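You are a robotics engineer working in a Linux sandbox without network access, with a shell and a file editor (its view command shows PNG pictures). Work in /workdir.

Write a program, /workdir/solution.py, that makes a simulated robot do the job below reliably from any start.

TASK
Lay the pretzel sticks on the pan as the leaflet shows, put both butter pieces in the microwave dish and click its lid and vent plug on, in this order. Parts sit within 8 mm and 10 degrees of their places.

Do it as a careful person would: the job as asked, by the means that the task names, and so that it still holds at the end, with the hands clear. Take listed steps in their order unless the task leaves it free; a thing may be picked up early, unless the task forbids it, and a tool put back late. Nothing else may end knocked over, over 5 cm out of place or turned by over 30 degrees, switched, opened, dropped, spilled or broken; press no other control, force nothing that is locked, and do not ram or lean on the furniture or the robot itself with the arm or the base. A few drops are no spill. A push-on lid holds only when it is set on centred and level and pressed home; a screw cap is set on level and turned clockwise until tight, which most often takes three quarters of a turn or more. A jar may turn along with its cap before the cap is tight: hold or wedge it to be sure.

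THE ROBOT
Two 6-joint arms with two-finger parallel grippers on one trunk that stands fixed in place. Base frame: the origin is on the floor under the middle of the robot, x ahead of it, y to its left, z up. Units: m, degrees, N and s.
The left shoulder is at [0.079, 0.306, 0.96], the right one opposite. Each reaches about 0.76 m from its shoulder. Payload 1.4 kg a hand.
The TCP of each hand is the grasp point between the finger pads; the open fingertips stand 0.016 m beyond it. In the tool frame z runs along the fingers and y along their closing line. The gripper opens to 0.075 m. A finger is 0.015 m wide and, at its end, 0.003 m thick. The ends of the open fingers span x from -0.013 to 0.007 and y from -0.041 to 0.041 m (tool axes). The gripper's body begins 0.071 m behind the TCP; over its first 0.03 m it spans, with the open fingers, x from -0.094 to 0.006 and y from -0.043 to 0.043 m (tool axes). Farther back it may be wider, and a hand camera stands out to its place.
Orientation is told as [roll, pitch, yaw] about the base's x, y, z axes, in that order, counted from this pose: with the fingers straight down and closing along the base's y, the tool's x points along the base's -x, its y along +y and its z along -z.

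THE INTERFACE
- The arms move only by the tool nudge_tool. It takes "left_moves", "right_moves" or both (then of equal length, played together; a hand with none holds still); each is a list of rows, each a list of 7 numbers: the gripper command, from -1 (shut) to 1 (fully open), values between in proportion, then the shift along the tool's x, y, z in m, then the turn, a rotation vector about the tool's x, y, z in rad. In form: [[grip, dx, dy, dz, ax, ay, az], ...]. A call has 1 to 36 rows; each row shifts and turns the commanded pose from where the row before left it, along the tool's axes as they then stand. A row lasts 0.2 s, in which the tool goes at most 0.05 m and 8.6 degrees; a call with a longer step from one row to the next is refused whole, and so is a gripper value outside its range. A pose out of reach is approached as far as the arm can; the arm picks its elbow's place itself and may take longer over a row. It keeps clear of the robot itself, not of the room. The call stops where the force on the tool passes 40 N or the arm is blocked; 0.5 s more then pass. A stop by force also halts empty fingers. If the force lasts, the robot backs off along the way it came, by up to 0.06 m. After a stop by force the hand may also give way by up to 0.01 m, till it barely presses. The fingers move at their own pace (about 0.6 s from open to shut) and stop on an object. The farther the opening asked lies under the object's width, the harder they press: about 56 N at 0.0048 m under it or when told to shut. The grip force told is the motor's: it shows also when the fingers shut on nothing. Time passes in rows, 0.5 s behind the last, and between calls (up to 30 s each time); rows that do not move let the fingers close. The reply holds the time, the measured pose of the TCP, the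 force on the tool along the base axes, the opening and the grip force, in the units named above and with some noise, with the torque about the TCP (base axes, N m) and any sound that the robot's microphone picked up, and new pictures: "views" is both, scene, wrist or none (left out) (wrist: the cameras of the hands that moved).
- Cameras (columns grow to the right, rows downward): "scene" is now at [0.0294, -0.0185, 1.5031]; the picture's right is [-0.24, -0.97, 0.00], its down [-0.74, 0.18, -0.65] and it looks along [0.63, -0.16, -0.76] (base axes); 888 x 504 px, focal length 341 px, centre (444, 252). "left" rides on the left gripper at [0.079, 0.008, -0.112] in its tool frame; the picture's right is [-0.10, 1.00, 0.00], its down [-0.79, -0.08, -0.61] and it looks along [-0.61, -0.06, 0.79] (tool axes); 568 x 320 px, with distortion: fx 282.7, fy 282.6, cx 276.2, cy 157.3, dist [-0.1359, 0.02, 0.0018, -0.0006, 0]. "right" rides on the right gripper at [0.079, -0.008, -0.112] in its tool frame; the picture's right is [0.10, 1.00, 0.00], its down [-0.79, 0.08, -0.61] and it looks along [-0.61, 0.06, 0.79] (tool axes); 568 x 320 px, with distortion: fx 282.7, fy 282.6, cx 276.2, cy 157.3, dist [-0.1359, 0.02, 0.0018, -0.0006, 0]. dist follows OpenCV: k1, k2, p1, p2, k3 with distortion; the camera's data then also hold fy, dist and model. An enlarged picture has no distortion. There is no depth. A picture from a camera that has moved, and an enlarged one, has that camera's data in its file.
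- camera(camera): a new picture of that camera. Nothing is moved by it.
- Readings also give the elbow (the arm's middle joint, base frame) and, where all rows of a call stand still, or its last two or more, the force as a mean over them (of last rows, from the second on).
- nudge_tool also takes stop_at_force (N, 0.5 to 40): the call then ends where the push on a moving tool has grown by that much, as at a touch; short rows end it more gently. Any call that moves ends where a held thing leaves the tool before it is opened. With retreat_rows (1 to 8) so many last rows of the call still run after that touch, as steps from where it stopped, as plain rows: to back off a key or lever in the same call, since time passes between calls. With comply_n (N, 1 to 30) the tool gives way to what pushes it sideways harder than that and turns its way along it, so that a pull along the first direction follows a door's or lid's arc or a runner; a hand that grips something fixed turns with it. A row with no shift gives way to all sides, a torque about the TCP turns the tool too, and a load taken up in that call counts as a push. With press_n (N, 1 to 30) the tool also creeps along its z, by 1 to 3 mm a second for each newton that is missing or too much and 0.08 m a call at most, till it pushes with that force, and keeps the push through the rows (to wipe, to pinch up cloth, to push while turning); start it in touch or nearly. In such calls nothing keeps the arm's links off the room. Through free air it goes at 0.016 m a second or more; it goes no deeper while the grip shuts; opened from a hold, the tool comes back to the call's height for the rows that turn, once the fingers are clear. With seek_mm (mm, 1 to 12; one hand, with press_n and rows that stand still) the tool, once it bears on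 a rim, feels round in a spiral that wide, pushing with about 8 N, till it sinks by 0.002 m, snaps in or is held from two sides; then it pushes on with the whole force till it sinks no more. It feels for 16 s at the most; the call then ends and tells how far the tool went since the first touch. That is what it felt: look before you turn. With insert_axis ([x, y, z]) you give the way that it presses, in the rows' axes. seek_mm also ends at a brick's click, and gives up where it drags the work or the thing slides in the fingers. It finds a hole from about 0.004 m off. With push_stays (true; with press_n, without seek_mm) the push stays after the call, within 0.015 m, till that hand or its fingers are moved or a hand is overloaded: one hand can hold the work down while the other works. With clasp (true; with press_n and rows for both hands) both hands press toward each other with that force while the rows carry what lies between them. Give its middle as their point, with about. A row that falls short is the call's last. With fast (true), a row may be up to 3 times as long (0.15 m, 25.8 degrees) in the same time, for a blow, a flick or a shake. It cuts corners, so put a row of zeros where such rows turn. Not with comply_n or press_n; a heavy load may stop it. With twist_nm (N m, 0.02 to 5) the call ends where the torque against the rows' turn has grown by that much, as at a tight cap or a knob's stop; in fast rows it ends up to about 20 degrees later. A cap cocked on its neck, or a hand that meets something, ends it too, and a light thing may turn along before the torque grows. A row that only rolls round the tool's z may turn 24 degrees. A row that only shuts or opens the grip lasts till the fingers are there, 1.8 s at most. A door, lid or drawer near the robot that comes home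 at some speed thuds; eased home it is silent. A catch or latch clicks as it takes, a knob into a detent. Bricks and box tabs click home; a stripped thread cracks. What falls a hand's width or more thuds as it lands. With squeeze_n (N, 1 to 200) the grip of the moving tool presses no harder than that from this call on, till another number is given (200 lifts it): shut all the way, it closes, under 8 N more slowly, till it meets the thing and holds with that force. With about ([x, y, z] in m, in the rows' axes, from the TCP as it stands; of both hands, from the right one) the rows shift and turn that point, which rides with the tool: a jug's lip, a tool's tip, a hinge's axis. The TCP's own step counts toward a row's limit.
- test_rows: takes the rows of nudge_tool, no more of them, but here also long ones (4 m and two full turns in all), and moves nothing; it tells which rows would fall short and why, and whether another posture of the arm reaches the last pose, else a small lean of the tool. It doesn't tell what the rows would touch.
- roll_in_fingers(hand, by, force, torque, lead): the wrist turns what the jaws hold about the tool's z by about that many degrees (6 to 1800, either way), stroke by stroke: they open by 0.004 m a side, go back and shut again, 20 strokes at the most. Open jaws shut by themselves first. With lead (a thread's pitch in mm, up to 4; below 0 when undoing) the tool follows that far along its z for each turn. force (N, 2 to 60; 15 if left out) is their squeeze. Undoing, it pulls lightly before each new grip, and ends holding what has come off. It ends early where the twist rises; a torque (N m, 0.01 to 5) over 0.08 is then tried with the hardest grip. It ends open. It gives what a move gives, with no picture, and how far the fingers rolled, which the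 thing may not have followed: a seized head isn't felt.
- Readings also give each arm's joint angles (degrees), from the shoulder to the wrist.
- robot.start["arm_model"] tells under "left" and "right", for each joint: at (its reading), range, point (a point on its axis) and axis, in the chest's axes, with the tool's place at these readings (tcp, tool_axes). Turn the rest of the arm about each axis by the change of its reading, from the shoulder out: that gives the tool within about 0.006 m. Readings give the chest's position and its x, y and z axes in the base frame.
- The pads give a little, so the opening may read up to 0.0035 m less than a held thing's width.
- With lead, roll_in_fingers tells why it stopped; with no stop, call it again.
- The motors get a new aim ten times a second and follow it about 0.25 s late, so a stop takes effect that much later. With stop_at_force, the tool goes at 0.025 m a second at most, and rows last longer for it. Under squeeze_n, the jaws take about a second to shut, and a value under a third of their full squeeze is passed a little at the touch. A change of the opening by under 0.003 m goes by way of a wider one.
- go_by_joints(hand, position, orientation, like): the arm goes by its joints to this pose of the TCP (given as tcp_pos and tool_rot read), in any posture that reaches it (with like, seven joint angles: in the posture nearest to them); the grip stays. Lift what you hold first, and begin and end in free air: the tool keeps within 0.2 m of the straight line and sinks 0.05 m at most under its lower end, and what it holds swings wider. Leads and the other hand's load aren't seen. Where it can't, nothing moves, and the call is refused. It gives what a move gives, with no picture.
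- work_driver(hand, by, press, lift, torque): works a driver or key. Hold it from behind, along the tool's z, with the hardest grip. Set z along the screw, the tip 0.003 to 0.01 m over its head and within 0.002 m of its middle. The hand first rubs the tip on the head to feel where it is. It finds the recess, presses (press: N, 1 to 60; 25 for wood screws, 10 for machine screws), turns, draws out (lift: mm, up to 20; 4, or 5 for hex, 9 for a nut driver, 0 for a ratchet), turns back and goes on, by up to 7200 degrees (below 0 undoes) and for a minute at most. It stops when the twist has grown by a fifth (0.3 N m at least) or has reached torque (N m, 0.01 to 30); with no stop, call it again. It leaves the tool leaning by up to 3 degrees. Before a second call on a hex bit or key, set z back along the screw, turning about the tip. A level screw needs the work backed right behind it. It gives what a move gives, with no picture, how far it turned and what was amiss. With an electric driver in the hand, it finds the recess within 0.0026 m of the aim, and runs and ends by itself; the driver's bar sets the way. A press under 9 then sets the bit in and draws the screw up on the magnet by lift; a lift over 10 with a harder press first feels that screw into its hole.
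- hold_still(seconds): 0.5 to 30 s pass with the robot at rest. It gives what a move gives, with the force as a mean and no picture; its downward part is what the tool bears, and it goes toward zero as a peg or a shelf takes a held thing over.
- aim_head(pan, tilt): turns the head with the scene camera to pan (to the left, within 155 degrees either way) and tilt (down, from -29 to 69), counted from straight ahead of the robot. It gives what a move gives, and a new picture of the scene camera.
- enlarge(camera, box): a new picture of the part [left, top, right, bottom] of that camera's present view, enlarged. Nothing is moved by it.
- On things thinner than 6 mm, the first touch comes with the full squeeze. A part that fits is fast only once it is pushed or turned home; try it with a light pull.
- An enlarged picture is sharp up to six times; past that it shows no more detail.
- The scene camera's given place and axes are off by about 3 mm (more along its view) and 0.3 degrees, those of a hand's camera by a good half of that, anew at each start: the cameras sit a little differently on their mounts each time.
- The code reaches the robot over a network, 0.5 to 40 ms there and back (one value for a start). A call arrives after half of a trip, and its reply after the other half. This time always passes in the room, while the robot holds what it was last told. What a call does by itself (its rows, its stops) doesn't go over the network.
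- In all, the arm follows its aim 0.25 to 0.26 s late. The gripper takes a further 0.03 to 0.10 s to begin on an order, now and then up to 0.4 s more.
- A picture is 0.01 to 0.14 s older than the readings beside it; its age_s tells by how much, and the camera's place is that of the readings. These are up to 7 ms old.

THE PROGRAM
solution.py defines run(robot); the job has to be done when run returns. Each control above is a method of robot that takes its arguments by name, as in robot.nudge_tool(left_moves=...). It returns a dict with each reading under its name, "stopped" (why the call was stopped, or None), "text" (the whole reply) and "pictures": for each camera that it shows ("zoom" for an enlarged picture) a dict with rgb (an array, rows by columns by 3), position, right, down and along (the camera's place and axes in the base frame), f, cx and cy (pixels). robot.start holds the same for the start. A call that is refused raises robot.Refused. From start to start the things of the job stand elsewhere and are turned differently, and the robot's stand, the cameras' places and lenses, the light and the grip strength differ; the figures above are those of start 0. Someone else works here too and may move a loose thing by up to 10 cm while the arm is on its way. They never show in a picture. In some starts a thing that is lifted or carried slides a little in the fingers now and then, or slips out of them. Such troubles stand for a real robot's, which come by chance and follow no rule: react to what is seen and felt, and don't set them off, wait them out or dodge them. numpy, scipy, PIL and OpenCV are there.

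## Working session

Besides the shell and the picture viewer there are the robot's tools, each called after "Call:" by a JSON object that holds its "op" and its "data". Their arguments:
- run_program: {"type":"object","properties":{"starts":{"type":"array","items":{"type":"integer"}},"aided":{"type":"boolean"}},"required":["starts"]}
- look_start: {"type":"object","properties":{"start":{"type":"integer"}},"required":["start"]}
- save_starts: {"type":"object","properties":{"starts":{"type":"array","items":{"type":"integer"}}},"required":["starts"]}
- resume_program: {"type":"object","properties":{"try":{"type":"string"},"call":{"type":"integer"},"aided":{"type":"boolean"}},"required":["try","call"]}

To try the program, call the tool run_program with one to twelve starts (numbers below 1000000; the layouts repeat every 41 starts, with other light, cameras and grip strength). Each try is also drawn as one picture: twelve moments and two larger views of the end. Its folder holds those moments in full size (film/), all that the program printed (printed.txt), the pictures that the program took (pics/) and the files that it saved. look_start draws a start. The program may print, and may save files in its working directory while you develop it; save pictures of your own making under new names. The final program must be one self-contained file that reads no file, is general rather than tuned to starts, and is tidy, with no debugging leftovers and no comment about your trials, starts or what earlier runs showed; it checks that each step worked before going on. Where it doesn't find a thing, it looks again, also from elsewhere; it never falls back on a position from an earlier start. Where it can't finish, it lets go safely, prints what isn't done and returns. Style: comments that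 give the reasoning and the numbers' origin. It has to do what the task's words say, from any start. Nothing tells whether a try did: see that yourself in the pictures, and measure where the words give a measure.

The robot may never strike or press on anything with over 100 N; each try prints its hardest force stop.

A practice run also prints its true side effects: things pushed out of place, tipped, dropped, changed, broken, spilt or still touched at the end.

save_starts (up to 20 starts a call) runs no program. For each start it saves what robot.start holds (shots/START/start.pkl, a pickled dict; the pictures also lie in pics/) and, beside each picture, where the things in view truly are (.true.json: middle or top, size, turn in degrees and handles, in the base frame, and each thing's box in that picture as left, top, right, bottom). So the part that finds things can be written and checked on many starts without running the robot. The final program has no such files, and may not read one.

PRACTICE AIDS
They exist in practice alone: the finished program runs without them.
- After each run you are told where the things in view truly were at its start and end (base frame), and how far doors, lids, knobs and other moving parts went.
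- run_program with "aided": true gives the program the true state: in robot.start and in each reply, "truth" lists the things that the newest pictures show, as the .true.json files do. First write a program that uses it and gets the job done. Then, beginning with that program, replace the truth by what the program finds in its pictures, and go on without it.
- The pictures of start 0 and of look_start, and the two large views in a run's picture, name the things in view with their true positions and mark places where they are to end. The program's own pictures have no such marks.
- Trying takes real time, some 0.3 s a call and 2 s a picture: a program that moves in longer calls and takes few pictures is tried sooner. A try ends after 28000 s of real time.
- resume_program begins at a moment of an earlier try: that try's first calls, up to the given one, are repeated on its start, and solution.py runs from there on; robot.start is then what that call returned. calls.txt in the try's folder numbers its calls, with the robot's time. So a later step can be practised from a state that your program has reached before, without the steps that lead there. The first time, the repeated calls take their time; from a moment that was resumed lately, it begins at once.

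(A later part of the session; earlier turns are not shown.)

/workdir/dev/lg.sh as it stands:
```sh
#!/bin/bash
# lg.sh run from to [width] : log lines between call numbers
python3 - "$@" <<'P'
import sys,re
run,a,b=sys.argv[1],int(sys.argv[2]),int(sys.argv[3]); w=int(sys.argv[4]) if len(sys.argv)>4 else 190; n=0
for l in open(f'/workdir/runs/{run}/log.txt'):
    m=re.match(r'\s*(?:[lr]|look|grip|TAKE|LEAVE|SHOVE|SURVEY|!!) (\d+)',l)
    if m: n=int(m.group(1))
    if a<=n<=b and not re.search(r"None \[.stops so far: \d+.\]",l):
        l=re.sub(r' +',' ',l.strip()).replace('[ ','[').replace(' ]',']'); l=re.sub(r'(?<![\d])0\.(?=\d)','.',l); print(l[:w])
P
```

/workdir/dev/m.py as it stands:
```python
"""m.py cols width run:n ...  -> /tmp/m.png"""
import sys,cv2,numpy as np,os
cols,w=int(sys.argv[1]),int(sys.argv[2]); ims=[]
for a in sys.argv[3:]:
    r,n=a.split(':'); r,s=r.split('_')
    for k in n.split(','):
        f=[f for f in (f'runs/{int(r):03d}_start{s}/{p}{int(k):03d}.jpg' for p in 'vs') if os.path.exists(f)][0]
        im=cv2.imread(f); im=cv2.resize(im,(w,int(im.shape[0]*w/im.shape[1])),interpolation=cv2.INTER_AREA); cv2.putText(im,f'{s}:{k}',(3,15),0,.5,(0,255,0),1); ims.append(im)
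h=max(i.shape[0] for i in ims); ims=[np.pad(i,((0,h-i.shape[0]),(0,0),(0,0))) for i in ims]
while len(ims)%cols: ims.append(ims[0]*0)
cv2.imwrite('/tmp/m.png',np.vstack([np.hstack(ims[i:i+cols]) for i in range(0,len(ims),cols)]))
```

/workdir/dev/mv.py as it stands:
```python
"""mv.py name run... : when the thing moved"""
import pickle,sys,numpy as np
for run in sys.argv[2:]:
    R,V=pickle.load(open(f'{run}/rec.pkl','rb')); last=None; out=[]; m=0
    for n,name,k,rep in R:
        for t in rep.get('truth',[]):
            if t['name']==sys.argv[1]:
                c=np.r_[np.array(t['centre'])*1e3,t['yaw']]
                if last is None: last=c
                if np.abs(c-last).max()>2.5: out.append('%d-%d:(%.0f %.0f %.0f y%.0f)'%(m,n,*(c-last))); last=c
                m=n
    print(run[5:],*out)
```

Call:
{"op": "run_program", "data": {"starts": [41,57,61,62,64,65,67,68,70,72,74,107], "aided": true}}

```text
start 41: the program ran to its end; ended at 923 s after 324 calls; force stops 0; side effects: salted stick broken; picture: runs/031_start41/film.png
truly, at the start (base frame, m): fluted pan middle [0.531, -0.096, 0.734], turned -91.0 degrees; salted pretzel stick middle [0.465, 0.412, 0.751], turned 12.0 degrees; rye pretzel stick middle [0.533, 0.212, 0.751], turned -1.0 degrees; salted pretzel stick middle [0.535, 0.353, 0.751], turned -1.0 degrees; rye pretzel stick middle [0.415, 0.302, 0.746], turned -1.0 degrees; salted pretzel stick middle [0.381, -0.075, 0.737], turned 97.0 degrees; rye pretzel stick middle [0.525, 0.156, 0.751], turned 172.0 degrees; salted pretzel stick middle [0.534, 0.259, 0.751], turned 0.0 degrees; microwave dish middle [0.496, -0.404, 0.748], turned -92.0 degrees; whole butter stick middle [0.396, -0.437, 0.747], turned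 -95.0 degrees; half butter stick middle [0.391, -0.332, 0.747], turned 82.0 degrees; microwave dish lid middle [0.595, -0.405, 0.737], turned -90.0 degrees; vent plug middle [0.33, -0.319, 0.736], turned 46.0 degrees; plug rest middle [0.377, -0.21, 0.731], turned -90.0 degrees; butter board middle [0.399, -0.392, 0.728], turned -95.0 degrees; dough board middle [0.532, 0.259, 0.732], turned -90.0 degrees
truly, at the end (base frame, m): fluted pan middle [0.532, -0.086, 0.734], turned -91.0 degrees; salted pretzel stick middle [0.534, -0.045, 0.741], turned -1.0 degrees; rye pretzel stick middle [0.533, 0.212, 0.751], turned -1.0 degrees; salted pretzel stick middle [0.529, -0.13, 0.741], turned -1.0 degrees; rye pretzel stick middle [0.415, 0.302, 0.746], turned -1.0 degrees; salted pretzel stick middle [0.53, -0.21, 0.741], turned -1.0 degrees; rye pretzel stick middle [0.525, 0.156, 0.751], turned 172.0 degrees; salted pretzel stick middle [0.534, -0.082, 0.74], turned -1.0 degrees; microwave dish middle [0.496, -0.404, 0.748], turned -92.0 degrees; whole butter stick middle [0.396, -0.437, 0.747], turned -95.0 degrees; half butter stick middle [0.391, -0.332, 0.747], turned 82.0 degrees; microwave dish lid middle [0.595, -0.405, 0.737], turned -90.0 degrees; vent plug middle [0.33, -0.319, 0.736], turned 46.0 degrees; caddy handle middle [0.392, -0.655, 0.751], turned 0.0 degrees; butter board middle [0.399, -0.392, 0.728], turned -95.0 degrees; caddy slat middle [0.447, -0.65, 0.753], turned -90.0 degrees
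Setback: the fingers missed the salted stick
Setback: the fingers missed the salted stick
Setback: the fingers missed the salted stick
Setback: the salted stick is not where it was expected
Setback: the fingers missed the salted stick
Setback: the right arm stopped in row 6 (right hand): the held thing left the tool; the commanded pose is now the measured one
Setback: the right arm stopped in row 4 (right hand): the held thing left the tool; the commanded pose is now the measured one
Setback: the right arm stopped in row 5 (right hand): the held thing left the tool; the commanded pose is now the measured one
Setback: the right arm stopped in row 5 (right hand): the held thing left the tool; the commanded pose is now the measured one
Setback: the right arm stopped in row 3 (right hand): the held thing left the tool; the commanded pose is now the measured one
Not done: the salted stick, and all that comes after it.

start 57: the program ran to its end; ended at 760 s after 334 calls; force stops 0; side effects: none; picture: runs/031_start57/film.png
truly, at the start (base frame, m): fluted pan middle [0.47, -0.147, 0.734], turned -86.0 degrees; salted pretzel stick middle [0.462, 0.346, 0.751], turned 1.0 degrees; rye pretzel stick middle [0.332, 0.221, 0.737], turned 80.0 degrees; salted pretzel stick middle [0.467, 0.299, 0.751], turned 0.0 degrees; rye pretzel stick middle [0.458, 0.252, 0.751], turned 2.0 degrees; salted pretzel stick middle [0.452, 0.102, 0.751], turned 59.0 degrees; rye pretzel stick middle [0.318, -0.09, 0.737], turned 111.0 degrees; salted pretzel stick middle [0.467, 0.205, 0.751], turned 0.0 degrees; microwave dish middle [0.442, -0.471, 0.748], turned -93.0 degrees; whole butter stick middle [0.301, -0.521, 0.746], turned 107.0 degrees; half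 butter stick middle [0.34, -0.378, 0.747], turned -90.0 degrees; microwave dish lid middle [0.57, -0.437, 0.737], turned -99.0 degrees; vent plug middle [0.327, -0.315, 0.736], turned 101.0 degrees; plug rest middle [0.327, -0.26, 0.731], turned -90.0 degrees; butter board middle [0.34, -0.455, 0.728], turned -90.0 degrees; dough board middle [0.464, 0.205, 0.732], turned -89.0 degrees
truly, at the end (base frame, m): fluted pan middle [0.47, -0.147, 0.734], turned -86.0 degrees; salted pretzel stick middle [0.47, -0.191, 0.741], turned 4.0 degrees; rye pretzel stick middle [0.469, -0.148, 0.741], turned 3.0 degrees; salted pretzel stick middle [0.461, -0.025, 0.741], turned 4.0 degrees; rye pretzel stick middle [0.463, -0.065, 0.741], turned 3.0 degrees; salted pretzel stick middle [0.477, -0.27, 0.741], turned 4.0 degrees; rye pretzel stick middle [0.477, -0.229, 0.741], turned -176.0 degrees; salted pretzel stick middle [0.468, -0.107, 0.741], turned 4.0 degrees; microwave dish middle [0.431, -0.471, 0.748], turned -97.0 degrees; whole butter stick middle [0.436, -0.434, 0.745], turned 83.0 degrees; half butter stick middle [0.424, -0.535, 0.745], turned 84.0 degrees; microwave dish lid middle [0.431, -0.471, 0.778], turned -97.0 degrees; vent plug middle [0.431, -0.471, 0.793], turned -40.0 degrees; butter board middle [0.34, -0.455, 0.728], turned -90.0 degrees; caddy handle middle [0.342, -0.705, 0.751], turned 0.0 degrees; caddy slat middle [0.397, -0.7, 0.753], turned -90.0 degrees
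Setback: the dish is not where it was expected
All done.

start 61: the program ran to its end; ended at 779 s after 336 calls; force stops 0; side effects: none; picture: runs/031_start61/film.png
truly, at the start (base frame, m): fluted pan middle [0.421, 0.055, 0.734], turned -91.0 degrees; salted pretzel stick middle [0.422, 0.54, 0.751], turned 2.0 degrees; rye pretzel stick middle [0.431, 0.352, 0.751], turned 2.0 degrees; salted pretzel stick middle [0.427, 0.493, 0.751], turned 1.0 degrees; rye pretzel stick middle [0.421, 0.446, 0.751], turned 4.0 degrees; salted pretzel stick middle [0.283, 0.465, 0.737], turned -78.0 degrees; rye pretzel stick middle [0.378, 0.265, 0.751], turned -26.0 degrees; salted pretzel stick middle [0.43, 0.399, 0.751], turned 2.0 degrees; microwave dish middle [0.38, -0.25, 0.748], turned -92.0 degrees; whole butter stick middle [0.277, -0.297, 0.747], turned -93.0 degrees; half butter stick middle [0.278, -0.123, 0.745], turned -31.0 degrees; microwave dish lid middle [0.489, -0.227, 0.737], turned -89.0 degrees; vent plug middle [0.268, 0.031, 0.736], turned 149.0 degrees; dough board middle [0.428, 0.399, 0.732], turned -88.0 degrees; plug rest middle [0.277, -0.06, 0.731], turned -90.0 degrees; butter board middle [0.279, -0.252, 0.728], turned -93.0 degrees
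truly, at the end (base frame, m): fluted pan middle [0.421, 0.055, 0.734], turned -91.0 degrees; salted pretzel stick middle [0.424, 0.177, 0.741], turned -1.0 degrees; rye pretzel stick middle [0.42, 0.055, 0.741], turned -1.0 degrees; salted pretzel stick middle [0.422, 0.095, 0.741], turned -1.0 degrees; rye pretzel stick middle [0.422, 0.137, 0.741], turned -1.0 degrees; salted pretzel stick middle [0.42, -0.068, 0.741], turned 179.0 degrees; rye pretzel stick middle [0.421, -0.027, 0.741], turned -1.0 degrees; salted pretzel stick middle [0.418, 0.014, 0.741], turned -1.0 degrees; microwave dish middle [0.38, -0.251, 0.748], turned -92.0 degrees; whole butter stick middle [0.381, -0.215, 0.745], turned 88.0 degrees; half butter stick middle [0.378, -0.316, 0.745], turned -92.0 degrees; microwave dish lid middle [0.38, -0.251, 0.778], turned -92.0 degrees; vent plug middle [0.38, -0.251, 0.793], turned -35.0 degrees; caddy handle middle [0.292, -0.505, 0.751], turned 0.0 degrees; caddy slat middle [0.347, -0.5, 0.753], turned -90.0 degrees; caddy end board middle [0.439, -0.5, 0.837], turned 0.0 degrees
All done.

start 62: the program ran to its end; ended at 842 s after 386 calls; force stops 0; side effects: none; picture: runs/031_start62/film.png
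truly, at the start (base frame, m): fluted pan middle [0.584, -0.025, 0.734], turned -91.0 degrees; salted pretzel stick middle [0.574, 0.495, 0.751], turned -3.0 degrees; rye pretzel stick middle [0.413, 0.18, 0.737], turned -107.0 degrees; salted pretzel stick middle [0.575, 0.448, 0.751], turned -4.0 degrees; rye pretzel stick middle [0.605, 0.33, 0.751], turned 168.0 degrees; salted pretzel stick middle [0.557, 0.26, 0.751], turned -2.0 degrees; rye pretzel stick middle [0.563, 0.213, 0.751], turned -4.0 degrees; salted pretzel stick middle [0.425, 0.356, 0.737], turned 82.0 degrees; microwave dish middle [0.535, -0.329, 0.748], turned -92.0 degrees; whole butter stick middle [0.44, -0.35, 0.747], turned -90.0 degrees; half butter stick middle [0.389, -0.389, 0.741], turned 86.0 degrees; microwave dish lid middle [0.645, -0.305, 0.737], turned -90.0 degrees; vent plug middle [0.454, -0.047, 0.736], turned -41.0 degrees; butter board middle [0.44, -0.305, 0.728], turned -90.0 degrees; plug rest middle [0.427, -0.11, 0.731], turned -90.0 degrees; dough board middle [0.566, 0.354, 0.732], turned -93.0 degrees
truly, at the end (base frame, m): fluted pan middle [0.585, -0.026, 0.734], turned -91.0 degrees; salted pretzel stick middle [0.588, 0.096, 0.741], turned -2.0 degrees; rye pretzel stick middle [0.583, -0.107, 0.741], turned 178.0 degrees; salted pretzel stick middle [0.586, 0.014, 0.741], turned -2.0 degrees; rye pretzel stick middle [0.587, 0.056, 0.741], turned 178.0 degrees; salted pretzel stick middle [0.581, -0.067, 0.741], turned -2.0 degrees; rye pretzel stick middle [0.583, -0.026, 0.741], turned -2.0 degrees; salted pretzel stick middle [0.583, -0.148, 0.741], turned 178.0 degrees; microwave dish middle [0.535, -0.328, 0.748], turned -92.0 degrees; whole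 butter stick middle [0.536, -0.29, 0.745], turned 88.0 degrees; half butter stick middle [0.531, -0.393, 0.745], turned 88.0 degrees; microwave dish lid middle [0.535, -0.328, 0.779], turned -92.0 degrees; vent plug middle [0.535, -0.328, 0.794], turned -72.0 degrees; caddy handle middle [0.442, -0.555, 0.751], turned 0.0 degrees; caddy slat middle [0.497, -0.55, 0.753], turned -90.0 degrees; butter board middle [0.44, -0.305, 0.728], turned -90.0 degrees
All done.

start 64: the program ran to its end; ended at 765 s after 337 calls; force stops 0; side effects: none; picture: runs/031_start64/film.png
truly, at the start (base frame, m): fluted pan middle [0.481, 0.032, 0.734], turned -88.0 degrees; salted pretzel stick middle [0.476, 0.562, 0.751], turned -177.0 degrees; rye pretzel stick middle [0.427, 0.354, 0.751], turned 0.0 degrees; salted pretzel stick middle [0.427, 0.495, 0.751], turned 0.0 degrees; rye pretzel stick middle [0.419, 0.448, 0.751], turned 2.0 degrees; salted pretzel stick middle [0.423, 0.307, 0.751], turned 2.0 degrees; rye pretzel stick middle [0.433, 0.26, 0.751], turned 1.0 degrees; salted pretzel stick middle [0.307, 0.205, 0.737], turned 106.0 degrees; microwave dish middle [0.435, -0.25, 0.748], turned -92.0 degrees; whole butter stick middle [0.323, -0.284, 0.747], turned -96.0 degrees; half butter stick middle [0.32, -0.173, 0.747], turned -36.0 degrees; microwave dish lid middle [0.56, -0.245, 0.737], turned -89.0 degrees; vent plug middle [0.348, -0.007, 0.736], turned -52.0 degrees; butter board middle [0.328, -0.239, 0.728], turned -96.0 degrees; plug rest middle [0.327, -0.06, 0.731], turned -90.0 degrees; dough board middle [0.425, 0.401, 0.732], turned -89.0 degrees
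truly, at the end (base frame, m): fluted pan middle [0.481, 0.031, 0.734], turned -88.0 degrees; salted pretzel stick middle [0.477, 0.156, 0.741], turned -178.0 degrees; rye pretzel stick middle [0.482, 0.029, 0.741], turned 2.0 degrees; salted pretzel stick middle [0.484, -0.01, 0.741], turned 2.0 degrees; rye pretzel stick middle [0.477, 0.113, 0.741], turned 2.0 degrees; salted pretzel stick middle [0.478, 0.073, 0.741], turned 2.0 degrees; rye pretzel stick middle [0.482, -0.05, 0.741], turned 2.0 degrees; salted pretzel stick middle [0.485, -0.091, 0.741], turned 2.0 degrees; microwave dish middle [0.432, -0.251, 0.748], turned -90.0 degrees; whole butter stick middle [0.432, -0.215, 0.745], turned -90.0 degrees; half butter stick middle [0.433, -0.317, 0.745], turned 91.0 degrees; microwave dish lid middle [0.432, -0.251, 0.778], turned -90.0 degrees; vent plug middle [0.432, -0.251, 0.793], turned -141.0 degrees; caddy handle middle [0.342, -0.505, 0.751], turned 0.0 degrees; caddy slat middle [0.397, -0.5, 0.753], turned -90.0 degrees; caddy slat middle [0.442, -0.5, 0.753], turned -90.0 degrees
Setback: the left arm stopped in row 4 (left hand): the held thing left the tool; the commanded pose is now the measured one
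All done.

start 65: the program ran to its end; ended at 774 s after 362 calls; force stops 0; side effects: none; picture: runs/031_start65/film.png
truly, at the start (base frame, m): fluted pan middle [0.536, -0.113, 0.734], turned -92.0 degrees; salted pretzel stick middle [0.524, 0.399, 0.751], turned -1.0 degrees; rye pretzel stick middle [0.356, -0.029, 0.737], turned -94.0 degrees; salted pretzel stick middle [0.527, 0.352, 0.751], turned -2.0 degrees; rye pretzel stick middle [0.518, 0.305, 0.751], turned 0.0 degrees; salted pretzel stick middle [0.36, 0.156, 0.737], turned 67.0 degrees; rye pretzel stick middle [0.529, 0.163, 0.751], turned -7.0 degrees; salted pretzel stick middle [0.545, 0.25, 0.751], turned -172.0 degrees; microwave dish middle [0.485, -0.399, 0.748], turned -92.0 degrees; whole butter stick middle [0.39, -0.45, 0.747], turned -90.0 degrees; half butter stick middle [0.39, -0.328, 0.747], turned -90.0 degrees; microwave dish lid middle [0.589, -0.419, 0.737], turned -92.0 degrees; vent plug middle [0.396, -0.261, 0.736], turned 21.0 degrees; butter board middle [0.39, -0.405, 0.728], turned -90.0 degrees; plug rest middle [0.377, -0.21, 0.731], turned -90.0 degrees; caddy handle middle [0.392, -0.655, 0.751], turned 0.0 degrees
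truly, at the end (base frame, m): fluted pan middle [0.536, -0.114, 0.734], turned -92.0 degrees; salted pretzel stick middle [0.537, -0.073, 0.741], turned -2.0 degrees; rye pretzel stick middle [0.534, -0.195, 0.741], turned 178.0 degrees; salted pretzel stick middle [0.541, 0.009, 0.741], turned -2.0 degrees; rye pretzel stick middle [0.54, -0.032, 0.741], turned -2.0 degrees; salted pretzel stick middle [0.533, -0.236, 0.741], turned -2.0 degrees; rye pretzel stick middle [0.537, -0.114, 0.741], turned -2.0 degrees; salted pretzel stick middle [0.535, -0.156, 0.741], turned 178.0 degrees; microwave dish middle [0.485, -0.399, 0.748], turned -92.0 degrees; whole butter stick middle [0.487, -0.362, 0.745], turned -92.0 degrees; half butter stick middle [0.484, -0.463, 0.745], turned -92.0 degrees; microwave dish lid middle [0.485, -0.399, 0.778], turned -92.0 degrees; vent plug middle [0.485, -0.399, 0.793], turned 94.0 degrees; butter board middle [0.39, -0.405, 0.728], turned -90.0 degrees; caddy handle middle [0.392, -0.655, 0.751], turned 0.0 degrees; caddy slat middle [0.447, -0.65, 0.753], turned -90.0 degrees
All done.

start 67: the program ran to its end; ended at 785 s after 361 calls; force stops 0; side effects: none; picture: runs/031_start67/film.png
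truly, at the start (base frame, m): fluted pan middle [0.484, -0.064, 0.734], turned -91.0 degrees; salted pretzel stick middle [0.46, 0.439, 0.751], turned 0.0 degrees; rye pretzel stick middle [0.348, 0.239, 0.737], turned 92.0 degrees; salted pretzel stick middle [0.464, 0.392, 0.751], turned -1.0 degrees; rye pretzel stick middle [0.455, 0.345, 0.751], turned 1.0 degrees; salted pretzel stick middle [0.494, 0.241, 0.751], turned -172.0 degrees; rye pretzel stick middle [0.509, 0.144, 0.751], turned 17.0 degrees; salted pretzel stick middle [0.463, 0.298, 0.751], turned 0.0 degrees; microwave dish middle [0.44, -0.355, 0.748], turned -90.0 degrees; whole butter stick middle [0.34, -0.4, 0.747], turned -90.0 degrees; half butter stick middle [0.357, -0.286, 0.747], turned 141.0 degrees; microwave dish lid middle [0.55, -0.347, 0.737], turned -89.0 degrees; vent plug middle [0.337, 0.008, 0.736], turned -143.0 degrees; plug rest middle [0.327, -0.16, 0.731], turned -90.0 degrees; butter board middle [0.34, -0.355, 0.728], turned -90.0 degrees; dough board middle [0.46, 0.298, 0.732], turned -90.0 degrees
truly, at the end (base frame, m): fluted pan middle [0.484, -0.064, 0.734], turned -91.0 degrees; salted pretzel stick middle [0.485, -0.106, 0.741], turned -1.0 degrees; rye pretzel stick middle [0.486, 0.018, 0.741], turned 179.0 degrees; salted pretzel stick middle [0.484, -0.023, 0.741], turned -2.0 degrees; rye pretzel stick middle [0.483, -0.065, 0.741], turned -2.0 degrees; salted pretzel stick middle [0.482, -0.19, 0.741], turned 179.0 degrees; rye pretzel stick middle [0.482, -0.145, 0.741], turned -2.0 degrees; salted pretzel stick middle [0.487, 0.059, 0.741], turned -2.0 degrees; microwave dish middle [0.432, -0.355, 0.748], turned -88.0 degrees; whole butter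 stick middle [0.431, -0.32, 0.745], turned -88.0 degrees; half butter stick middle [0.436, -0.42, 0.745], turned 92.0 degrees; microwave dish lid middle [0.432, -0.355, 0.778], turned -88.0 degrees; vent plug middle [0.432, -0.355, 0.793], turned 24.0 degrees; caddy handle middle [0.342, -0.605, 0.751], turned 0.0 degrees; caddy slat middle [0.397, -0.6, 0.753], turned -90.0 degrees; butter board middle [0.34, -0.355, 0.728], turned -90.0 degrees
All done.

start 68: the program ran to its end; ended at 968 s after 427 calls; force stops 0; side effects: salted stick broken; picture: runs/031_start68/film.png
truly, at the start (base frame, m): fluted pan middle [0.478, -0.102, 0.734], turned -96.0 degrees; salted pretzel stick middle [0.467, 0.392, 0.751], turned -2.0 degrees; rye pretzel stick middle [0.463, 0.204, 0.751], turned -2.0 degrees; salted pretzel stick middle [0.47, 0.345, 0.751], turned -3.0 degrees; rye pretzel stick middle [0.33, 0.18, 0.737], turned -86.0 degrees; salted pretzel stick middle [0.456, 0.158, 0.751], turned 0.0 degrees; rye pretzel stick middle [0.464, 0.11, 0.751], turned -2.0 degrees; salted pretzel stick middle [0.466, 0.251, 0.751], turned -2.0 degrees; microwave dish middle [0.441, -0.386, 0.748], turned -84.0 degrees; whole butter stick middle [0.32, -0.432, 0.747], turned -127.0 degrees; half butter stick middle [0.34, -0.328, 0.747], turned -90.0 degrees; microwave dish lid middle [0.545, -0.405, 0.737], turned -90.0 degrees; vent plug middle [0.316, -0.074, 0.736], turned 67.0 degrees; butter board middle [0.34, -0.405, 0.728], turned -90.0 degrees; plug rest middle [0.327, -0.21, 0.731], turned -90.0 degrees; dough board middle [0.463, 0.251, 0.732], turned -92.0 degrees
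truly, at the end (base frame, m): fluted pan middle [0.479, -0.101, 0.734], turned -96.0 degrees; salted pretzel stick middle [0.475, -0.14, 0.741], turned -5.0 degrees; rye pretzel stick middle [0.486, -0.021, 0.741], turned -6.0 degrees; salted pretzel stick middle [0.49, 0.021, 0.741], turned -5.0 degrees; rye pretzel stick middle [0.474, -0.181, 0.741], turned 174.0 degrees; salted pretzel stick middle [0.467, -0.221, 0.74], turned -6.0 degrees; rye pretzel stick middle [0.477, -0.101, 0.741], turned -6.0 degrees; salted pretzel stick middle [0.48, -0.06, 0.741], turned -5.0 degrees; microwave dish middle [0.438, -0.386, 0.748], turned -86.0 degrees; whole butter stick middle [0.436, -0.35, 0.745], turned 94.0 degrees; half butter stick middle [0.441, -0.451, 0.745], turned 95.0 degrees; microwave dish lid middle [0.438, -0.386, 0.778], turned -86.0 degrees; vent plug middle [0.438, -0.386, 0.793], turned -66.0 degrees; caddy handle middle [0.342, -0.655, 0.751], turned 0.0 degrees; butter board middle [0.34, -0.405, 0.728], turned -90.0 degrees; caddy slat middle [0.397, -0.65, 0.753], turned -90.0 degrees
Setback: the right arm stopped in row 1 (right hand): the held thing left the tool; the commanded pose is now the measured one
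Setback: the right arm stopped in row 14 (right hand): the held thing left the tool; the commanded pose is now the measured one
Setback: the salted stick is not where it was expected
All done.

start 70: the program ran to its end; ended at 975 s after 442 calls; force stops 0; side effects: none; picture: runs/031_start70/film.png
truly, at the start (base frame, m): fluted pan middle [0.566, -0.061, 0.734], turned -93.0 degrees; salted pretzel stick middle [0.572, 0.45, 0.751], turned -2.0 degrees; rye pretzel stick middle [0.566, 0.262, 0.751], turned -3.0 degrees; salted pretzel stick middle [0.574, 0.402, 0.751], turned -3.0 degrees; rye pretzel stick middle [0.563, 0.356, 0.751], turned -1.0 degrees; salted pretzel stick middle [0.558, 0.215, 0.751], turned -1.0 degrees; rye pretzel stick middle [0.443, 0.198, 0.737], turned 98.0 degrees; salted pretzel stick middle [0.569, 0.309, 0.751], turned -3.0 degrees; microwave dish middle [0.538, -0.374, 0.748], turned -91.0 degrees; whole butter stick middle [0.441, -0.395, 0.747], turned -89.0 degrees; half butter stick middle [0.458, -0.267, 0.747], turned 67.0 degrees; microwave dish lid middle [0.661, -0.358, 0.737], turned -90.0 degrees; vent plug middle [0.41, -0.015, 0.736], turned 11.0 degrees; plug rest middle [0.427, -0.16, 0.731], turned -90.0 degrees; butter board middle [0.44, -0.35, 0.728], turned -89.0 degrees; dough board middle [0.566, 0.309, 0.732], turned -92.0 degrees
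truly, at the end (base frame, m): fluted pan middle [0.612, -0.084, 0.734], turned -92.0 degrees; salted pretzel stick middle [0.609, -0.206, 0.741], turned -2.0 degrees; rye pretzel stick middle [0.613, -0.083, 0.741], turned 178.0 degrees; salted pretzel stick middle [0.617, -0.042, 0.741], turned -2.0 degrees; rye pretzel stick middle [0.612, -0.001, 0.741], turned -2.0 degrees; salted pretzel stick middle [0.613, -0.125, 0.741], turned 178.0 degrees; rye pretzel stick middle [0.61, -0.163, 0.741], turned -2.0 degrees; salted pretzel stick middle [0.615, 0.039, 0.741], turned -2.0 degrees; microwave dish middle [0.539, -0.374, 0.748], turned -91.0 degrees; whole butter stick middle [0.54, -0.337, 0.745], turned -91.0 degrees; half butter stick middle [0.539, -0.439, 0.745], turned 89.0 degrees; microwave dish lid middle [0.539, -0.374, 0.778], turned -91.0 degrees; vent plug middle [0.539, -0.374, 0.793], turned -4.0 degrees; caddy handle middle [0.442, -0.605, 0.751], turned 0.0 degrees; butter board middle [0.44, -0.35, 0.728], turned -89.0 degrees; caddy slat middle [0.497, -0.6, 0.753], turned -90.0 degrees
All done.

start 72: the program ran to its end; ended at 793 s after 343 calls; force stops 0; side effects: none; picture: runs/031_start72/film.png
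truly, at the start (base frame, m): fluted pan middle [0.42, -0.109, 0.734], turned -92.0 degrees; salted pretzel stick middle [0.41, 0.389, 0.751], turned 0.0 degrees; rye pretzel stick middle [0.411, 0.201, 0.751], turned -1.0 degrees; salted pretzel stick middle [0.414, 0.342, 0.751], turned -1.0 degrees; rye pretzel stick middle [0.404, 0.274, 0.751], turned 175.0 degrees; salted pretzel stick middle [0.4, 0.146, 0.751], turned 174.0 degrees; rye pretzel stick middle [0.457, 0.087, 0.751], turned -177.0 degrees; salted pretzel stick middle [0.295, 0.148, 0.737], turned 91.0 degrees; microwave dish middle [0.385, -0.397, 0.748], turned -92.0 degrees; whole butter stick middle [0.258, -0.459, 0.747], turned -71.0 degrees; half butter stick middle [0.238, -0.28, 0.744], turned -73.0 degrees; microwave dish lid middle [0.485, -0.395, 0.737], turned -88.0 degrees; vent plug middle [0.264, -0.103, 0.736], turned -83.0 degrees; butter board middle [0.29, -0.405, 0.728], turned -90.0 degrees; dough board middle [0.41, 0.248, 0.732], turned -90.0 degrees; plug rest middle [0.277, -0.21, 0.731], turned -90.0 degrees
truly, at the end (base frame, m): fluted pan middle [0.42, -0.109, 0.734], turned -92.0 degrees; salted pretzel stick middle [0.421, -0.068, 0.741], turned -2.0 degrees; rye pretzel stick middle [0.417, -0.109, 0.741], turned -3.0 degrees; salted pretzel stick middle [0.422, -0.149, 0.741], turned -2.0 degrees; rye pretzel stick middle [0.425, -0.028, 0.741], turned 179.0 degrees; salted pretzel stick middle [0.413, -0.232, 0.741], turned 178.0 degrees; rye pretzel stick middle [0.416, -0.192, 0.741], turned 178.0 degrees; salted pretzel stick middle [0.423, 0.014, 0.741], turned 178.0 degrees; microwave dish middle [0.386, -0.396, 0.748], turned -92.0 degrees; whole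 butter stick middle [0.388, -0.36, 0.745], turned 89.0 degrees; half butter stick middle [0.383, -0.463, 0.745], turned 88.0 degrees; microwave dish lid middle [0.386, -0.396, 0.778], turned -92.0 degrees; vent plug middle [0.386, -0.396, 0.793], turned 93.0 degrees; butter board middle [0.29, -0.405, 0.728], turned -90.0 degrees; caddy handle middle [0.292, -0.655, 0.751], turned 0.0 degrees; caddy slat middle [0.347, -0.65, 0.753], turned -90.0 degrees
All done.

start 74: the program ran to its end; ended at 799 s after 349 calls; force stops 0; side effects: none; picture: runs/031_start74/film.png
truly, at the start (base frame, m): fluted pan middle [0.471, -0.159, 0.734], turned -92.0 degrees; salted pretzel stick middle [0.472, 0.348, 0.751], turned -3.0 degrees; rye pretzel stick middle [0.464, 0.16, 0.751], turned -3.0 degrees; salted pretzel stick middle [0.473, 0.301, 0.751], turned -4.0 degrees; rye pretzel stick middle [0.462, 0.255, 0.751], turned -2.0 degrees; salted pretzel stick middle [0.456, 0.114, 0.751], turned -2.0 degrees; rye pretzel stick middle [0.463, 0.066, 0.751], turned -3.0 degrees; salted pretzel stick middle [0.312, 0.059, 0.737], turned 111.0 degrees; microwave dish middle [0.424, -0.463, 0.748], turned -90.0 degrees; whole butter stick middle [0.34, -0.5, 0.747], turned -90.0 degrees; half butter stick middle [0.32, -0.366, 0.747], turned -122.0 degrees; microwave dish lid middle [0.527, -0.436, 0.737], turned -84.0 degrees; vent plug middle [0.324, -0.181, 0.736], turned 155.0 degrees; butter board middle [0.34, -0.455, 0.728], turned -90.0 degrees; plug rest middle [0.327, -0.26, 0.731], turned -90.0 degrees; dough board middle [0.465, 0.207, 0.732], turned -93.0 degrees
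truly, at the end (base frame, m): fluted pan middle [0.471, -0.159, 0.734], turned -92.0 degrees; salted pretzel stick middle [0.473, -0.117, 0.741], turned -2.0 degrees; rye pretzel stick middle [0.47, -0.161, 0.741], turned -2.0 degrees; salted pretzel stick middle [0.474, -0.037, 0.741], turned -2.0 degrees; rye pretzel stick middle [0.473, -0.077, 0.741], turned -2.0 degrees; salted pretzel stick middle [0.467, -0.203, 0.741], turned -2.0 degrees; rye pretzel stick middle [0.467, -0.241, 0.741], turned -2.0 degrees; salted pretzel stick middle [0.469, -0.282, 0.741], turned -2.0 degrees; microwave dish middle [0.421, -0.462, 0.748], turned -89.0 degrees; whole butter stick middle [0.42, -0.427, 0.745], turned 91.0 degrees; half butter stick middle [0.423, -0.527, 0.745], turned 91.0 degrees; microwave dish lid middle [0.421, -0.462, 0.778], turned -89.0 degrees; vent plug middle [0.421, -0.462, 0.793], turned 65.0 degrees; butter board middle [0.34, -0.455, 0.728], turned -90.0 degrees; caddy handle middle [0.342, -0.705, 0.751], turned 0.0 degrees; caddy slat middle [0.397, -0.7, 0.753], turned -90.0 degrees
All done.

start 107: the program ran to its end; ended at 940 s after 386 calls; force stops 0; side effects: none; picture: runs/031_start107/film.png
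truly, at the start (base frame, m): fluted pan middle [0.42, -0.055, 0.734], turned -90.0 degrees; salted pretzel stick middle [0.423, 0.441, 0.751], turned 2.0 degrees; rye pretzel stick middle [0.43, 0.253, 0.751], turned 1.0 degrees; salted pretzel stick middle [0.429, 0.394, 0.751], turned 1.0 degrees; rye pretzel stick middle [0.421, 0.346, 0.751], turned 3.0 degrees; salted pretzel stick middle [0.426, 0.206, 0.751], turned 3.0 degrees; rye pretzel stick middle [0.318, 0.367, 0.737], turned 90.0 degrees; salted pretzel stick middle [0.263, 0.199, 0.737], turned 77.0 degrees; microwave dish middle [0.39, -0.361, 0.748], turned -93.0 degrees; whole butter stick middle [0.27, -0.371, 0.747], turned 106.0 degrees; half butter stick middle [0.561, -0.069, 0.741], turned 63.0 degrees; microwave dish lid middle [0.518, -0.357, 0.737], turned -90.0 degrees; vent plug middle [0.327, -0.243, 0.735], turned 59.0 degrees; plug rest middle [0.277, -0.16, 0.731], turned -90.0 degrees; butter board middle [0.29, -0.355, 0.728], turned -89.0 degrees; dough board middle [0.427, 0.3, 0.732], turned -88.0 degrees
truly, at the end (base frame, m): fluted pan middle [0.405, -0.028, 0.734], turned -90.0 degrees; salted pretzel stick middle [0.405, -0.07, 0.741], turned -1.0 degrees; rye pretzel stick middle [0.401, -0.027, 0.741], turned -1.0 degrees; salted pretzel stick middle [0.404, 0.095, 0.741], turned -1.0 degrees; rye pretzel stick middle [0.402, -0.109, 0.741], turned 0.0 degrees; salted pretzel stick middle [0.404, 0.013, 0.741], turned -1.0 degrees; rye pretzel stick middle [0.407, 0.057, 0.741], turned 180.0 degrees; salted pretzel stick middle [0.403, -0.15, 0.741], turned 180.0 degrees; microwave dish middle [0.389, -0.397, 0.748], turned -87.0 degrees; whole butter stick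 middle [0.388, -0.36, 0.745], turned 92.0 degrees; half butter stick middle [0.393, -0.461, 0.745], turned -87.0 degrees; microwave dish lid middle [0.389, -0.397, 0.778], turned -87.0 degrees; vent plug middle [0.389, -0.397, 0.793], turned -51.0 degrees; caddy handle middle [0.292, -0.608, 0.751], turned 0.0 degrees; caddy slat middle [0.347, -0.602, 0.753], turned -90.0 degrees; butter board middle [0.289, -0.355, 0.728], turned -88.0 degrees
Setback: the salted stick is not where it was expected
Setback: from near, the grip planned for the vent plug looks poor
Setback: the fingers didn't get down beside the vent plug
All done.
```

```bash
cd /workdir; grep -n "TAKE\|SETBACK\|LEAVE\|grip.*squeeze\|left at\|SOUND" runs/031_start41/log.txt | head -24 | cut -c1-170; echo; grep -n "TAKE\|SETBACK\|LEAVE\|grip.*squeeze\|left at\|SOUND" runs/031_start68/log.txt | head -20 | cut -c1-170
```

```text
29:TAKE 34 salted stick (0.383 -0.072 0.736 y97 t0) right cost 8.0 grasp (-0.004 0.000 0.010 p10 y0 r0) to pan (-0.123 0.000 0.015 y90 t0) t=178
37:   grip 42 (0.02, 2) {'squeeze_n': 2.0} gap 22.2 5.4
40:LEAVE 44 salted stick pan (-0.123 0.000 0.015 y90 t0) pivot -1
53:   left at [0.  1.9 0.7]
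57:TAKE 59 salted stick (0.539 0.358 0.750 y-1 t0) left cost 15.5 grasp (-0.006 0.000 0.008 p40 y0 r0) to pan (-0.041 0.000 0.015 y90 t0) t=361
65:   grip 67 (0.02, 2) {'squeeze_n': 2.0} gap 22.9 4.3
68:LEAVE 69 salted stick pan (-0.041 0.000 0.015 y90 t0) pivot 2
81:   left at [-1.3 -2.6  0.3]
85:TAKE 84 salted stick (0.523 -0.137 0.741 y-2 t1) right cost 17.7 grasp (-0.004 0.000 0.010 p10 y0 r0) to pan (-0.041 0.000 0.015 y90 t0) t=542
96:   grip 95 (0.02, 2) {'squeeze_n': 2.0} gap 35.2 2.1
99:SETBACK the fingers missed the salted stick
103:TAKE 102 salted stick (0.522 -0.137 0.741 y-0 t0) right cost 18.4 grasp (-0.006 0.000 0.009 p30 y0 r0) to pan (-0.041 0.000 0.015 y90 t0) t=705
112:   grip 111 (0.02, 2) {'squeeze_n': 2.0} gap 31.4 1.4
115:SETBACK the fingers missed the salted stick
119:TAKE 118 salted stick (0.467 0.417 0.750 y12 t0) left cost 9.4 grasp (-0.006 0.000 0.009 p35 y0 r0) to pan (0.041 0.000 0.015 y90 t0) t=836
130:   grip 129 (0.02, 2) {'squeeze_n': 2.0} gap 24.4 1.6
133:LEAVE 131 salted stick pan (0.041 0.000 0.015 y90 t0) pivot 1
148:   left at [0.5 0.5 0.7]
152:TAKE 148 salted stick (0.527 -0.135 0.741 y-1 t0) right cost 17.6 grasp (-0.004 0.000 0.009 p5 y0 r0) to pan (-0.041 0.000 0.015 y90 t0) t=1023
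161:   grip 157 (0.02, 2) {'squeeze_n': 2.0} gap 34.0 1.2
164:SETBACK the fingers missed the salted stick
168:TAKE 164 salted stick (0.498 -0.387 0.740 y88 t0) right cost 14.6 grasp (-0.005 0.000 0.010 p20 y0 r0) to pan (-0.041 0.000 0.015 y90 t0) t=1170
170:SETBACK the salted stick is not where it was expected
175:TAKE 174 salted stick (0.523 -0.134 0.741 y179 t0) right cost 20.4 grasp (-0.006 0.000 0.008 p40 y0 r0) to pan (-0.041 0.000 0.015 y90 t0) t=1359

29:TAKE 34 salted stick (0.459 0.162 0.751 y-0 t0) right cost 13.0 grasp (-0.006 0.000 0.008 p40 y0 r0) to pan (-0.123 0.000 0.015 y90 t0) t=209
38:   grip 43 (0.02, 2) {'squeeze_n': 2.0} gap 24.2 1.7
41:LEAVE 45 salted stick pan (-0.123 0.000 0.015 y90 t0) pivot 4
43:SETBACK the right arm stopped in row 1 (right hand): the held thing left the tool; the commanded pose is now the measured one
49:TAKE 53 salted stick (0.453 0.157 0.750 y-1 t0) right cost 17.2 grasp (-0.006 0.000 0.009 p35 y0 r0) to pan (-0.123 0.000 0.015 y90 t0) t=349
59:   grip 63 (0.02, 2) {'squeeze_n': 2.0} gap 23.5 2.5
62:LEAVE 65 salted stick pan (-0.123 0.000 0.015 y90 t0) pivot 2
75:SETBACK the right arm stopped in row 14 (right hand): the held thing left the tool; the commanded pose is now the measured one
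98:TAKE 100 salted stick (0.469 0.404 0.751 y176 t0) left cost 10.2 grasp (-0.006 0.000 0.008 p40 y0 r0) to pan (-0.041 0.000 0.015 y90 t0) t=682
107:   grip 109 (0.02, 2) {'squeeze_n': 2.0} gap 20.9 4.7
110:LEAVE 111 salted stick pan (-0.041 0.000 0.015 y90 t0) pivot 1
124:   left at [-1.1  5.2 -2.3]
128:TAKE 127 salted stick (0.470 0.351 0.751 y175 t0) left cost 8.2 grasp (-0.005 0.000 0.010 p25 y0 r0) to pan (0.041 0.000 0.015 y90 t0) t=855
130:SETBACK the salted stick is not where it was expected
135:TAKE 137 salted stick (0.467 0.256 0.751 y-1 t0) left cost 12.2 grasp (-0.005 0.000 0.010 p25 y0 r0) to pan (0.041 0.000 0.015 y90 t0) t=939
143:   grip 145 (0.02, 2) {'squeeze_n': 2.0} gap 24.2 1.4
146:LEAVE 147 salted stick pan (0.041 0.000 0.015 y90 t0) pivot 1
162:   left at [-0.9  4.7 -0.2]
166:TAKE 165 salted stick (0.459 0.293 0.750 y1 t0) left cost 8.0 grasp (-0.005 0.000 0.010 p15 y0 r0) to pan (0.123 0.000 0.015 y90 t0) t=1106
174:   grip 173 (0.02, 2) {'squeeze_n': 2.0} gap 22.7 4.3
```

```bash
cd /workdir; dev/lg.sh 031_start68 62 78 175; echo; dev/lg.sh 031_start41 69 97 190
```

```text
r 62 n1 (.447 .155 .761 p35 y-7 r10) miss [-0. -2.2 -.2 -.1 .1 .1] F [-5.9 -7.4 .9] gap 38.9
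grip 63 (.02, 2) {'squeeze_n': 2.0} gap 23.5 2.5
r 64 n3 (.448 .150 .787 p35 y-7 r10) miss [-.8 1.8 .7 0. -0. 0.] F [2.1 3.2 -2.2] gap 23.5
look 65 d [-.1 -.2 -0. -0. 0. 0.] | Pan 97/.55/.3, xSS 50/.37/1.1, xSS 51/.32/1.6, xRS 71/.38/.7, xRS 75/.26/1.8, SS 44/.35/.9 | held [-2.2 -.1 2.2 -.1 -5.5 -.2]
LEAVE 65 salted stick pan (-.123 .000 .015 y90 t0) pivot 2
r 66 n21 (.450 -.220 .829 p11 y-5 r-0) miss [1.9 1.8 .6 0. -.7 .2] F [-2.2 .1 -.3] gap 23.5
look 67 d [.8 .8 .7 .3 -.2 0.] | Pan 191/.81/2.3, Lid 120/.86/.7, Dish 95/.94/1.3, SS 44/.64/3.2 | held [.5 -0. .1 -0. -.1 -0.]
berth c8.1 lean 0 lift 1.5 swing -24
r 68 n4 (.466 -.222 .830 p11 y-5 r-0) miss [-.8 -1.8 -.4 -.1 -.2 -0.] F [-4.3 -.5 -.9] gap 23.5
r 69 n4 (.466 -.222 .800 p11 y-5 r-0) miss [1.2 -.5 -.9 .2 -.1 -.1] F [-.8 -.7 .9] gap 23.5
look 70 d [.5 .3 -.2 .2 -.1 .1] | Pan 163/.79/.5, Lid 105/.85/1.0, Dish 71/.93/1.0, SS 44/.65/3.4 | held [.7 -0. 0. -.1 -.2 -0.]
berth c8.0 lean 0 lift 1.5 swing -24
r 71 n1 (.466 -.222 .797 p11 y-5 r-0) miss [1. -.8 -.6 .1 -.1 0.] F [-.1 -.7 .9] gap 23.5
r 72 n1 (.466 -.222 .797 p11 y-5 r-0) miss [-2.6 -.1 -.9 -.2 .4 .2] F [.6 -.6 -1.6] gap 23.5
r 73 n1 (.466 -.222 .797 p11 y-5 r-0) miss [3.2 1.3 1.6 .1 -.6 0.] F [-.1 .4 -.1] gap 23.5
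r 74 n1 (.466 -.222 .797 p11 y-5 r-0) miss [-2.6 -1. -2. -0. .3 -.1] F [2.1 1.5 -1.9] gap 23.5
!! 75 stopped in row 14 (right hand): the held thing left the tool; the commanded pose is now the measured one ['stopped in row 14 (right hand): the held thing left the tool; 
SETBACK the right arm stopped in row 14 (right hand): the held thing left the tool; the commanded pose is now the measured one
r 75 n13 (.466 -.222 .757 p11 y-5 r-0) miss [1.7 -.4 1.8 -.1 -.5 -.1] F [.2 .1 -.3] gap 20.2 {'push': 0}
grip 77 (.030199999999999998,) {} gap 30.1 .0

look 69 d [-.4 -.1 -.6 -.1 .1 0.] | DB 21/.59/1.6, xSS 34/.38/.8, SS 59/.62/4.1, RS 26/.64/.8, RS 21/.45/1.2, SS 40/.39/.5 | held [4.3 -0. 2.6 0. 30.3 .1]
LEAVE 69 salted stick pan (-.041 .000 .015 y90 t0) pivot 2
l 70 n28 (.526 -.133 .803 p38 y12 r-21) miss [1. 1.4 2.3 -.1 -0. .2] F [-.4 .7 .9] gap 22.9
look 71 d [-1. 0. -1.8 .2 .1 -.2] | ~Pan 132/.40/5.7, Lid 98/.61/3.2, Dish 26/.85/.8, SS 41/.47/3.3, SS 39/.62/3.1 | held [.3 -0. 0. 0. -.1 -.1]
berth c14.8 lean 16 lift 9.0 swing 0
l 72 n2 (.520 -.133 .803 p38 y12 r-21) miss [-.9 1.4 -5.9 .4 .5 -0.] F [4.8 -4.5 -1.8] gap 22.9
l 73 n3 (.520 -.133 .774 p38 y12 r-21) miss [-.1 .4 .7 .1 .1 0.] F [-.6 1.6 1.6] gap 22.9
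look 74 d [-.1 -.2 -.1 -0. .1 0.] | Pan 128/.50/2.0, xLid 50/.45/2.0, xDish 37/.66/2.1, SS 67/.72/.6, SS 41/.55/3.6 | held [.5 -0. -0. 0. -.2 -.2]
berth c14.8 lean 16 lift 9.0 swing 0
l 75 n1 (.519 -.133 .771 p38 y12 r-21) miss [.5 .2 -.5 .2 -0. .2] F [-1.7 2.7 1.8] gap 22.9
l 76 n4 (.519 -.133 .758 p38 y12 r-21) miss [-.4 .4 .1 0. .1 .1] F [.1 .5 .9] gap 22.9 {'push': 0}
grip 77 (.0315,) {} gap 31.8 .0
l 78 n5 (.520 -.123 .798 p38 y12 r-21) miss [-2.9 -2.5 -2.9 .2 0. -.4] F [3.5 -4.5 -1.6] gap 31.8
look 79 d [-.4 .5 -.6 .1 0. -.1] | xPan 157/.42/3.2, Lid 90/.52/3.5, Dish 36/.82/.4, SS 57/.58/4.0, SS 57/.68/3.4
left at [-1.3 -2.6 .3]
l 81 n4 (.517 -.117 .823 p38 y11 r-21) miss [-.8 -.3 .6 -0. -0. 0.] F [7.1 -8.1 -1.3] gap 31.8
l 82 n24 (.200 .500 .980 p10 y25 r0) miss [.8 -.1 1.3 .1 -.1 .3] F [-.5 -2.1 -1.5] gap 31.8
SURVEY 84 15 pan (.533 -.095 .725 y89 t0) s.36
TAKE 84 salted stick (.523 -.137 .741 y-2 t1) right cost 17.7 grasp (-.004 .000 .010 p10 y0 r0) to pan (-.041 .000 .015 y90 t0) t=542
r 85 n18 (.479 -.136 .802 p10 y-2 r-1) miss [1.7 -1.2 1.4 .4 -.4 -.3] F [.9 .2 1.4] gap 74.7
look 86 d [-.3 .2 -.3 0. 0. .1] | Pan 231/.79/.7, Lid 64/.86/.8, Dish 56/.86/.3, DB 40/.64/3.4, xSS 40/.38/2.4, xRS 23/.23/2.5, SS 76/.56/2.1
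r 87 n4 (.520 -.142 .779 p9 y-2 r7) miss [.9 3.9 -.4 0. -.3 .3] F [-2.1 .2 1.1] gap 43.7
look 88 d [0. .4 -.1 -0. -0. -0.] | Pan 208/.81/.7, Lid 29/.81/.6, DB 35/.69/2.0, SS 63/.51/1.6, xSS 56/.30/1.2
r 89 n2 (.520 -.142 .775 p10 y-2 r7) miss [1.2 2.2 1.8 0. -.1 -.1] F [3.8 1.4 -.4] gap 43.7
r 90 n1 (.520 -.142 .775 p10 y-2 r7) miss [-1.1 0. -.6 .1 -0. -.2] F [4.6 1.4 -.9] gap 43.7
r 91 n3 (.520 -.141 .761 p10 y-2 r7) miss [-.6 -1.7 .4 -0. .1 -.1] F [-4.3 -1.8 .5] gap 43.7
r 92 n2 (.520 -.140 .752 p10 y-2 r7) miss [.3 -1.8 1.8 .1 -0. -.1] F [-3. -1.9 1.9] gap 43.7
r 93 n1 (.520 -.140 .752 p10 y-2 r7) miss [.6 -1.6 1.6 0. 0. -.1] F [-3.6 -1.7 2.] gap 43.7
r 94 n1 (.520 -.140 .752 p10 y-2 r7) miss [.4 -1.5 1.5 .1 0. -.1] F [1.9 -.6 3.] gap 43.7
grip 95 (.02, 2) {'squeeze_n': 2.0} gap 35.2 2.1
grip 96 (.0445,) {} gap 44.0 .1
r 97 n3 (.520 -.145 .777 p10 y-2 r6) miss [-1.8 .8 -1.4 -.2 -0. .6] F [-.4 -.1 -.8] gap 44.0
SETBACK the fingers missed the salted stick
```

```bash
cd /workdir; grep "TAKE\|SETBACK\|LEAVE\|grip.*squeeze\|left at\|SOUND" runs/031_start41/log.txt | tail -n +24 | cut -c1-150 | head -24; python dev/mv.py "fluted pan" runs/031_start41 runs/031_start70 runs/031_start107 | cut -c1-300; python dev/mv.py "microwave dish" runs/031_start* | cut -c1-300; python dev/m.py 3 620 31_41:71,74,79,88
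```

```text
TAKE 174 salted stick (0.523 -0.134 0.741 y179 t0) right cost 20.4 grasp (-0.006 0.000 0.008 p40 y0 r0) to pan (-0.041 0.000 0.015 y90 t0) t=1359
   grip 183 (0.02, 2) {'squeeze_n': 2.0} gap 32.6 1.4
SETBACK the fingers missed the salted stick
TAKE 190 salted stick (0.537 0.263 0.751 y-1 t0) left cost 15.6 grasp (-0.006 0.000 0.008 p40 y0 r0) to pan (-0.041 0.000 0.015 y90 t0) t=1532
   grip 199 (0.02, 2) {'squeeze_n': 2.0} gap 23.7 2.7
LEAVE 201 salted stick pan (-0.041 0.000 0.015 y90 t0) pivot 2
   left at [ 5.  -3.3 -0.2]
TAKE 229 salted stick (0.537 -0.084 0.741 y-2 t0) right cost 21.5 grasp (-0.005 0.000 0.010 p20 y0 r0) to pan (-0.041 0.000 0.015 y90 t0) t=1853
   grip 239 (0.02, 2) {'squeeze_n': 2.0} gap 24.1 1.9
LEAVE 241 salted stick pan (-0.041 0.000 0.015 y90 t0) pivot 1
SETBACK the right arm stopped in row 6 (right hand): the held thing left the tool; the commanded pose is now the measured one
TAKE 257 salted stick (0.533 -0.083 0.741 y-3 t0) right cost 23.7 grasp (-0.006 0.000 0.009 p30 y0 r0) to pan (-0.041 0.000 0.015 y90 t0) t=2055
SETBACK the right arm stopped in row 4 (right hand): the held thing left the tool; the commanded pose is now the measured one
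   grip 269 (0.02, 2) {'squeeze_n': 2.0} gap 19.6 2.9
TAKE 276 salted stick (0.532 -0.083 0.741 y-2 t0) right cost 23.9 grasp (-0.004 0.000 0.009 p5 y0 r0) to pan (-0.041 0.000 0.015 y90 t0) t=2187
SETBACK the right arm stopped in row 5 (right hand): the held thing left the tool; the commanded pose is now the measured one
   grip 286 (0.02, 2) {'squeeze_n': 2.0} gap 21.5 5.1
TAKE 293 salted stick (0.533 -0.083 0.741 y-2 t0) right cost 24.5 grasp (0.010 0.000 0.010 p15 y0 r0) to pan (-0.041 0.000 0.015 y90 t0) t=2316
SETBACK the right arm stopped in row 5 (right hand): the held thing left the tool; the commanded pose is now the measured one
   grip 301 (0.02, 2) {'squeeze_n': 2.0} gap 22.9 0.1
TAKE 308 salted stick (0.533 -0.083 0.741 y-2 t0) right cost 24.8 grasp (-0.006 0.000 0.008 p40 y0 r0) to pan (-0.041 0.000 0.015 y90 t0) t=2422
SETBACK the right arm stopped in row 3 (right hand): the held thing left the tool; the commanded pose is now the measured one
   grip 316 (0.02, 2) {'squeeze_n': 2.0} gap 23.3 0.0
031_start41 110-111:(0 5 0 y0) 268-269:(1 3 0 y0)
031_start70 24-25:(46 -23 0 y1)
031_start107 12-13:(-14 27 0 y0)
031_start107 350-351:(-2 -23 0 y5) 357-358:(1 -13 0 y1)
031_start41
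031_start57 282-283:(-10 0 0 y-4)
031_start61
031_start62
031_start64 296-297:(-4 0 0 y2)
031_start65
031_start67 296-297:(-9 0 0 y2)
031_start68 365-366:(-4 0 0 y-2)
031_start70
031_start72
031_start74 287-288:(-3 0 0 y1)
```

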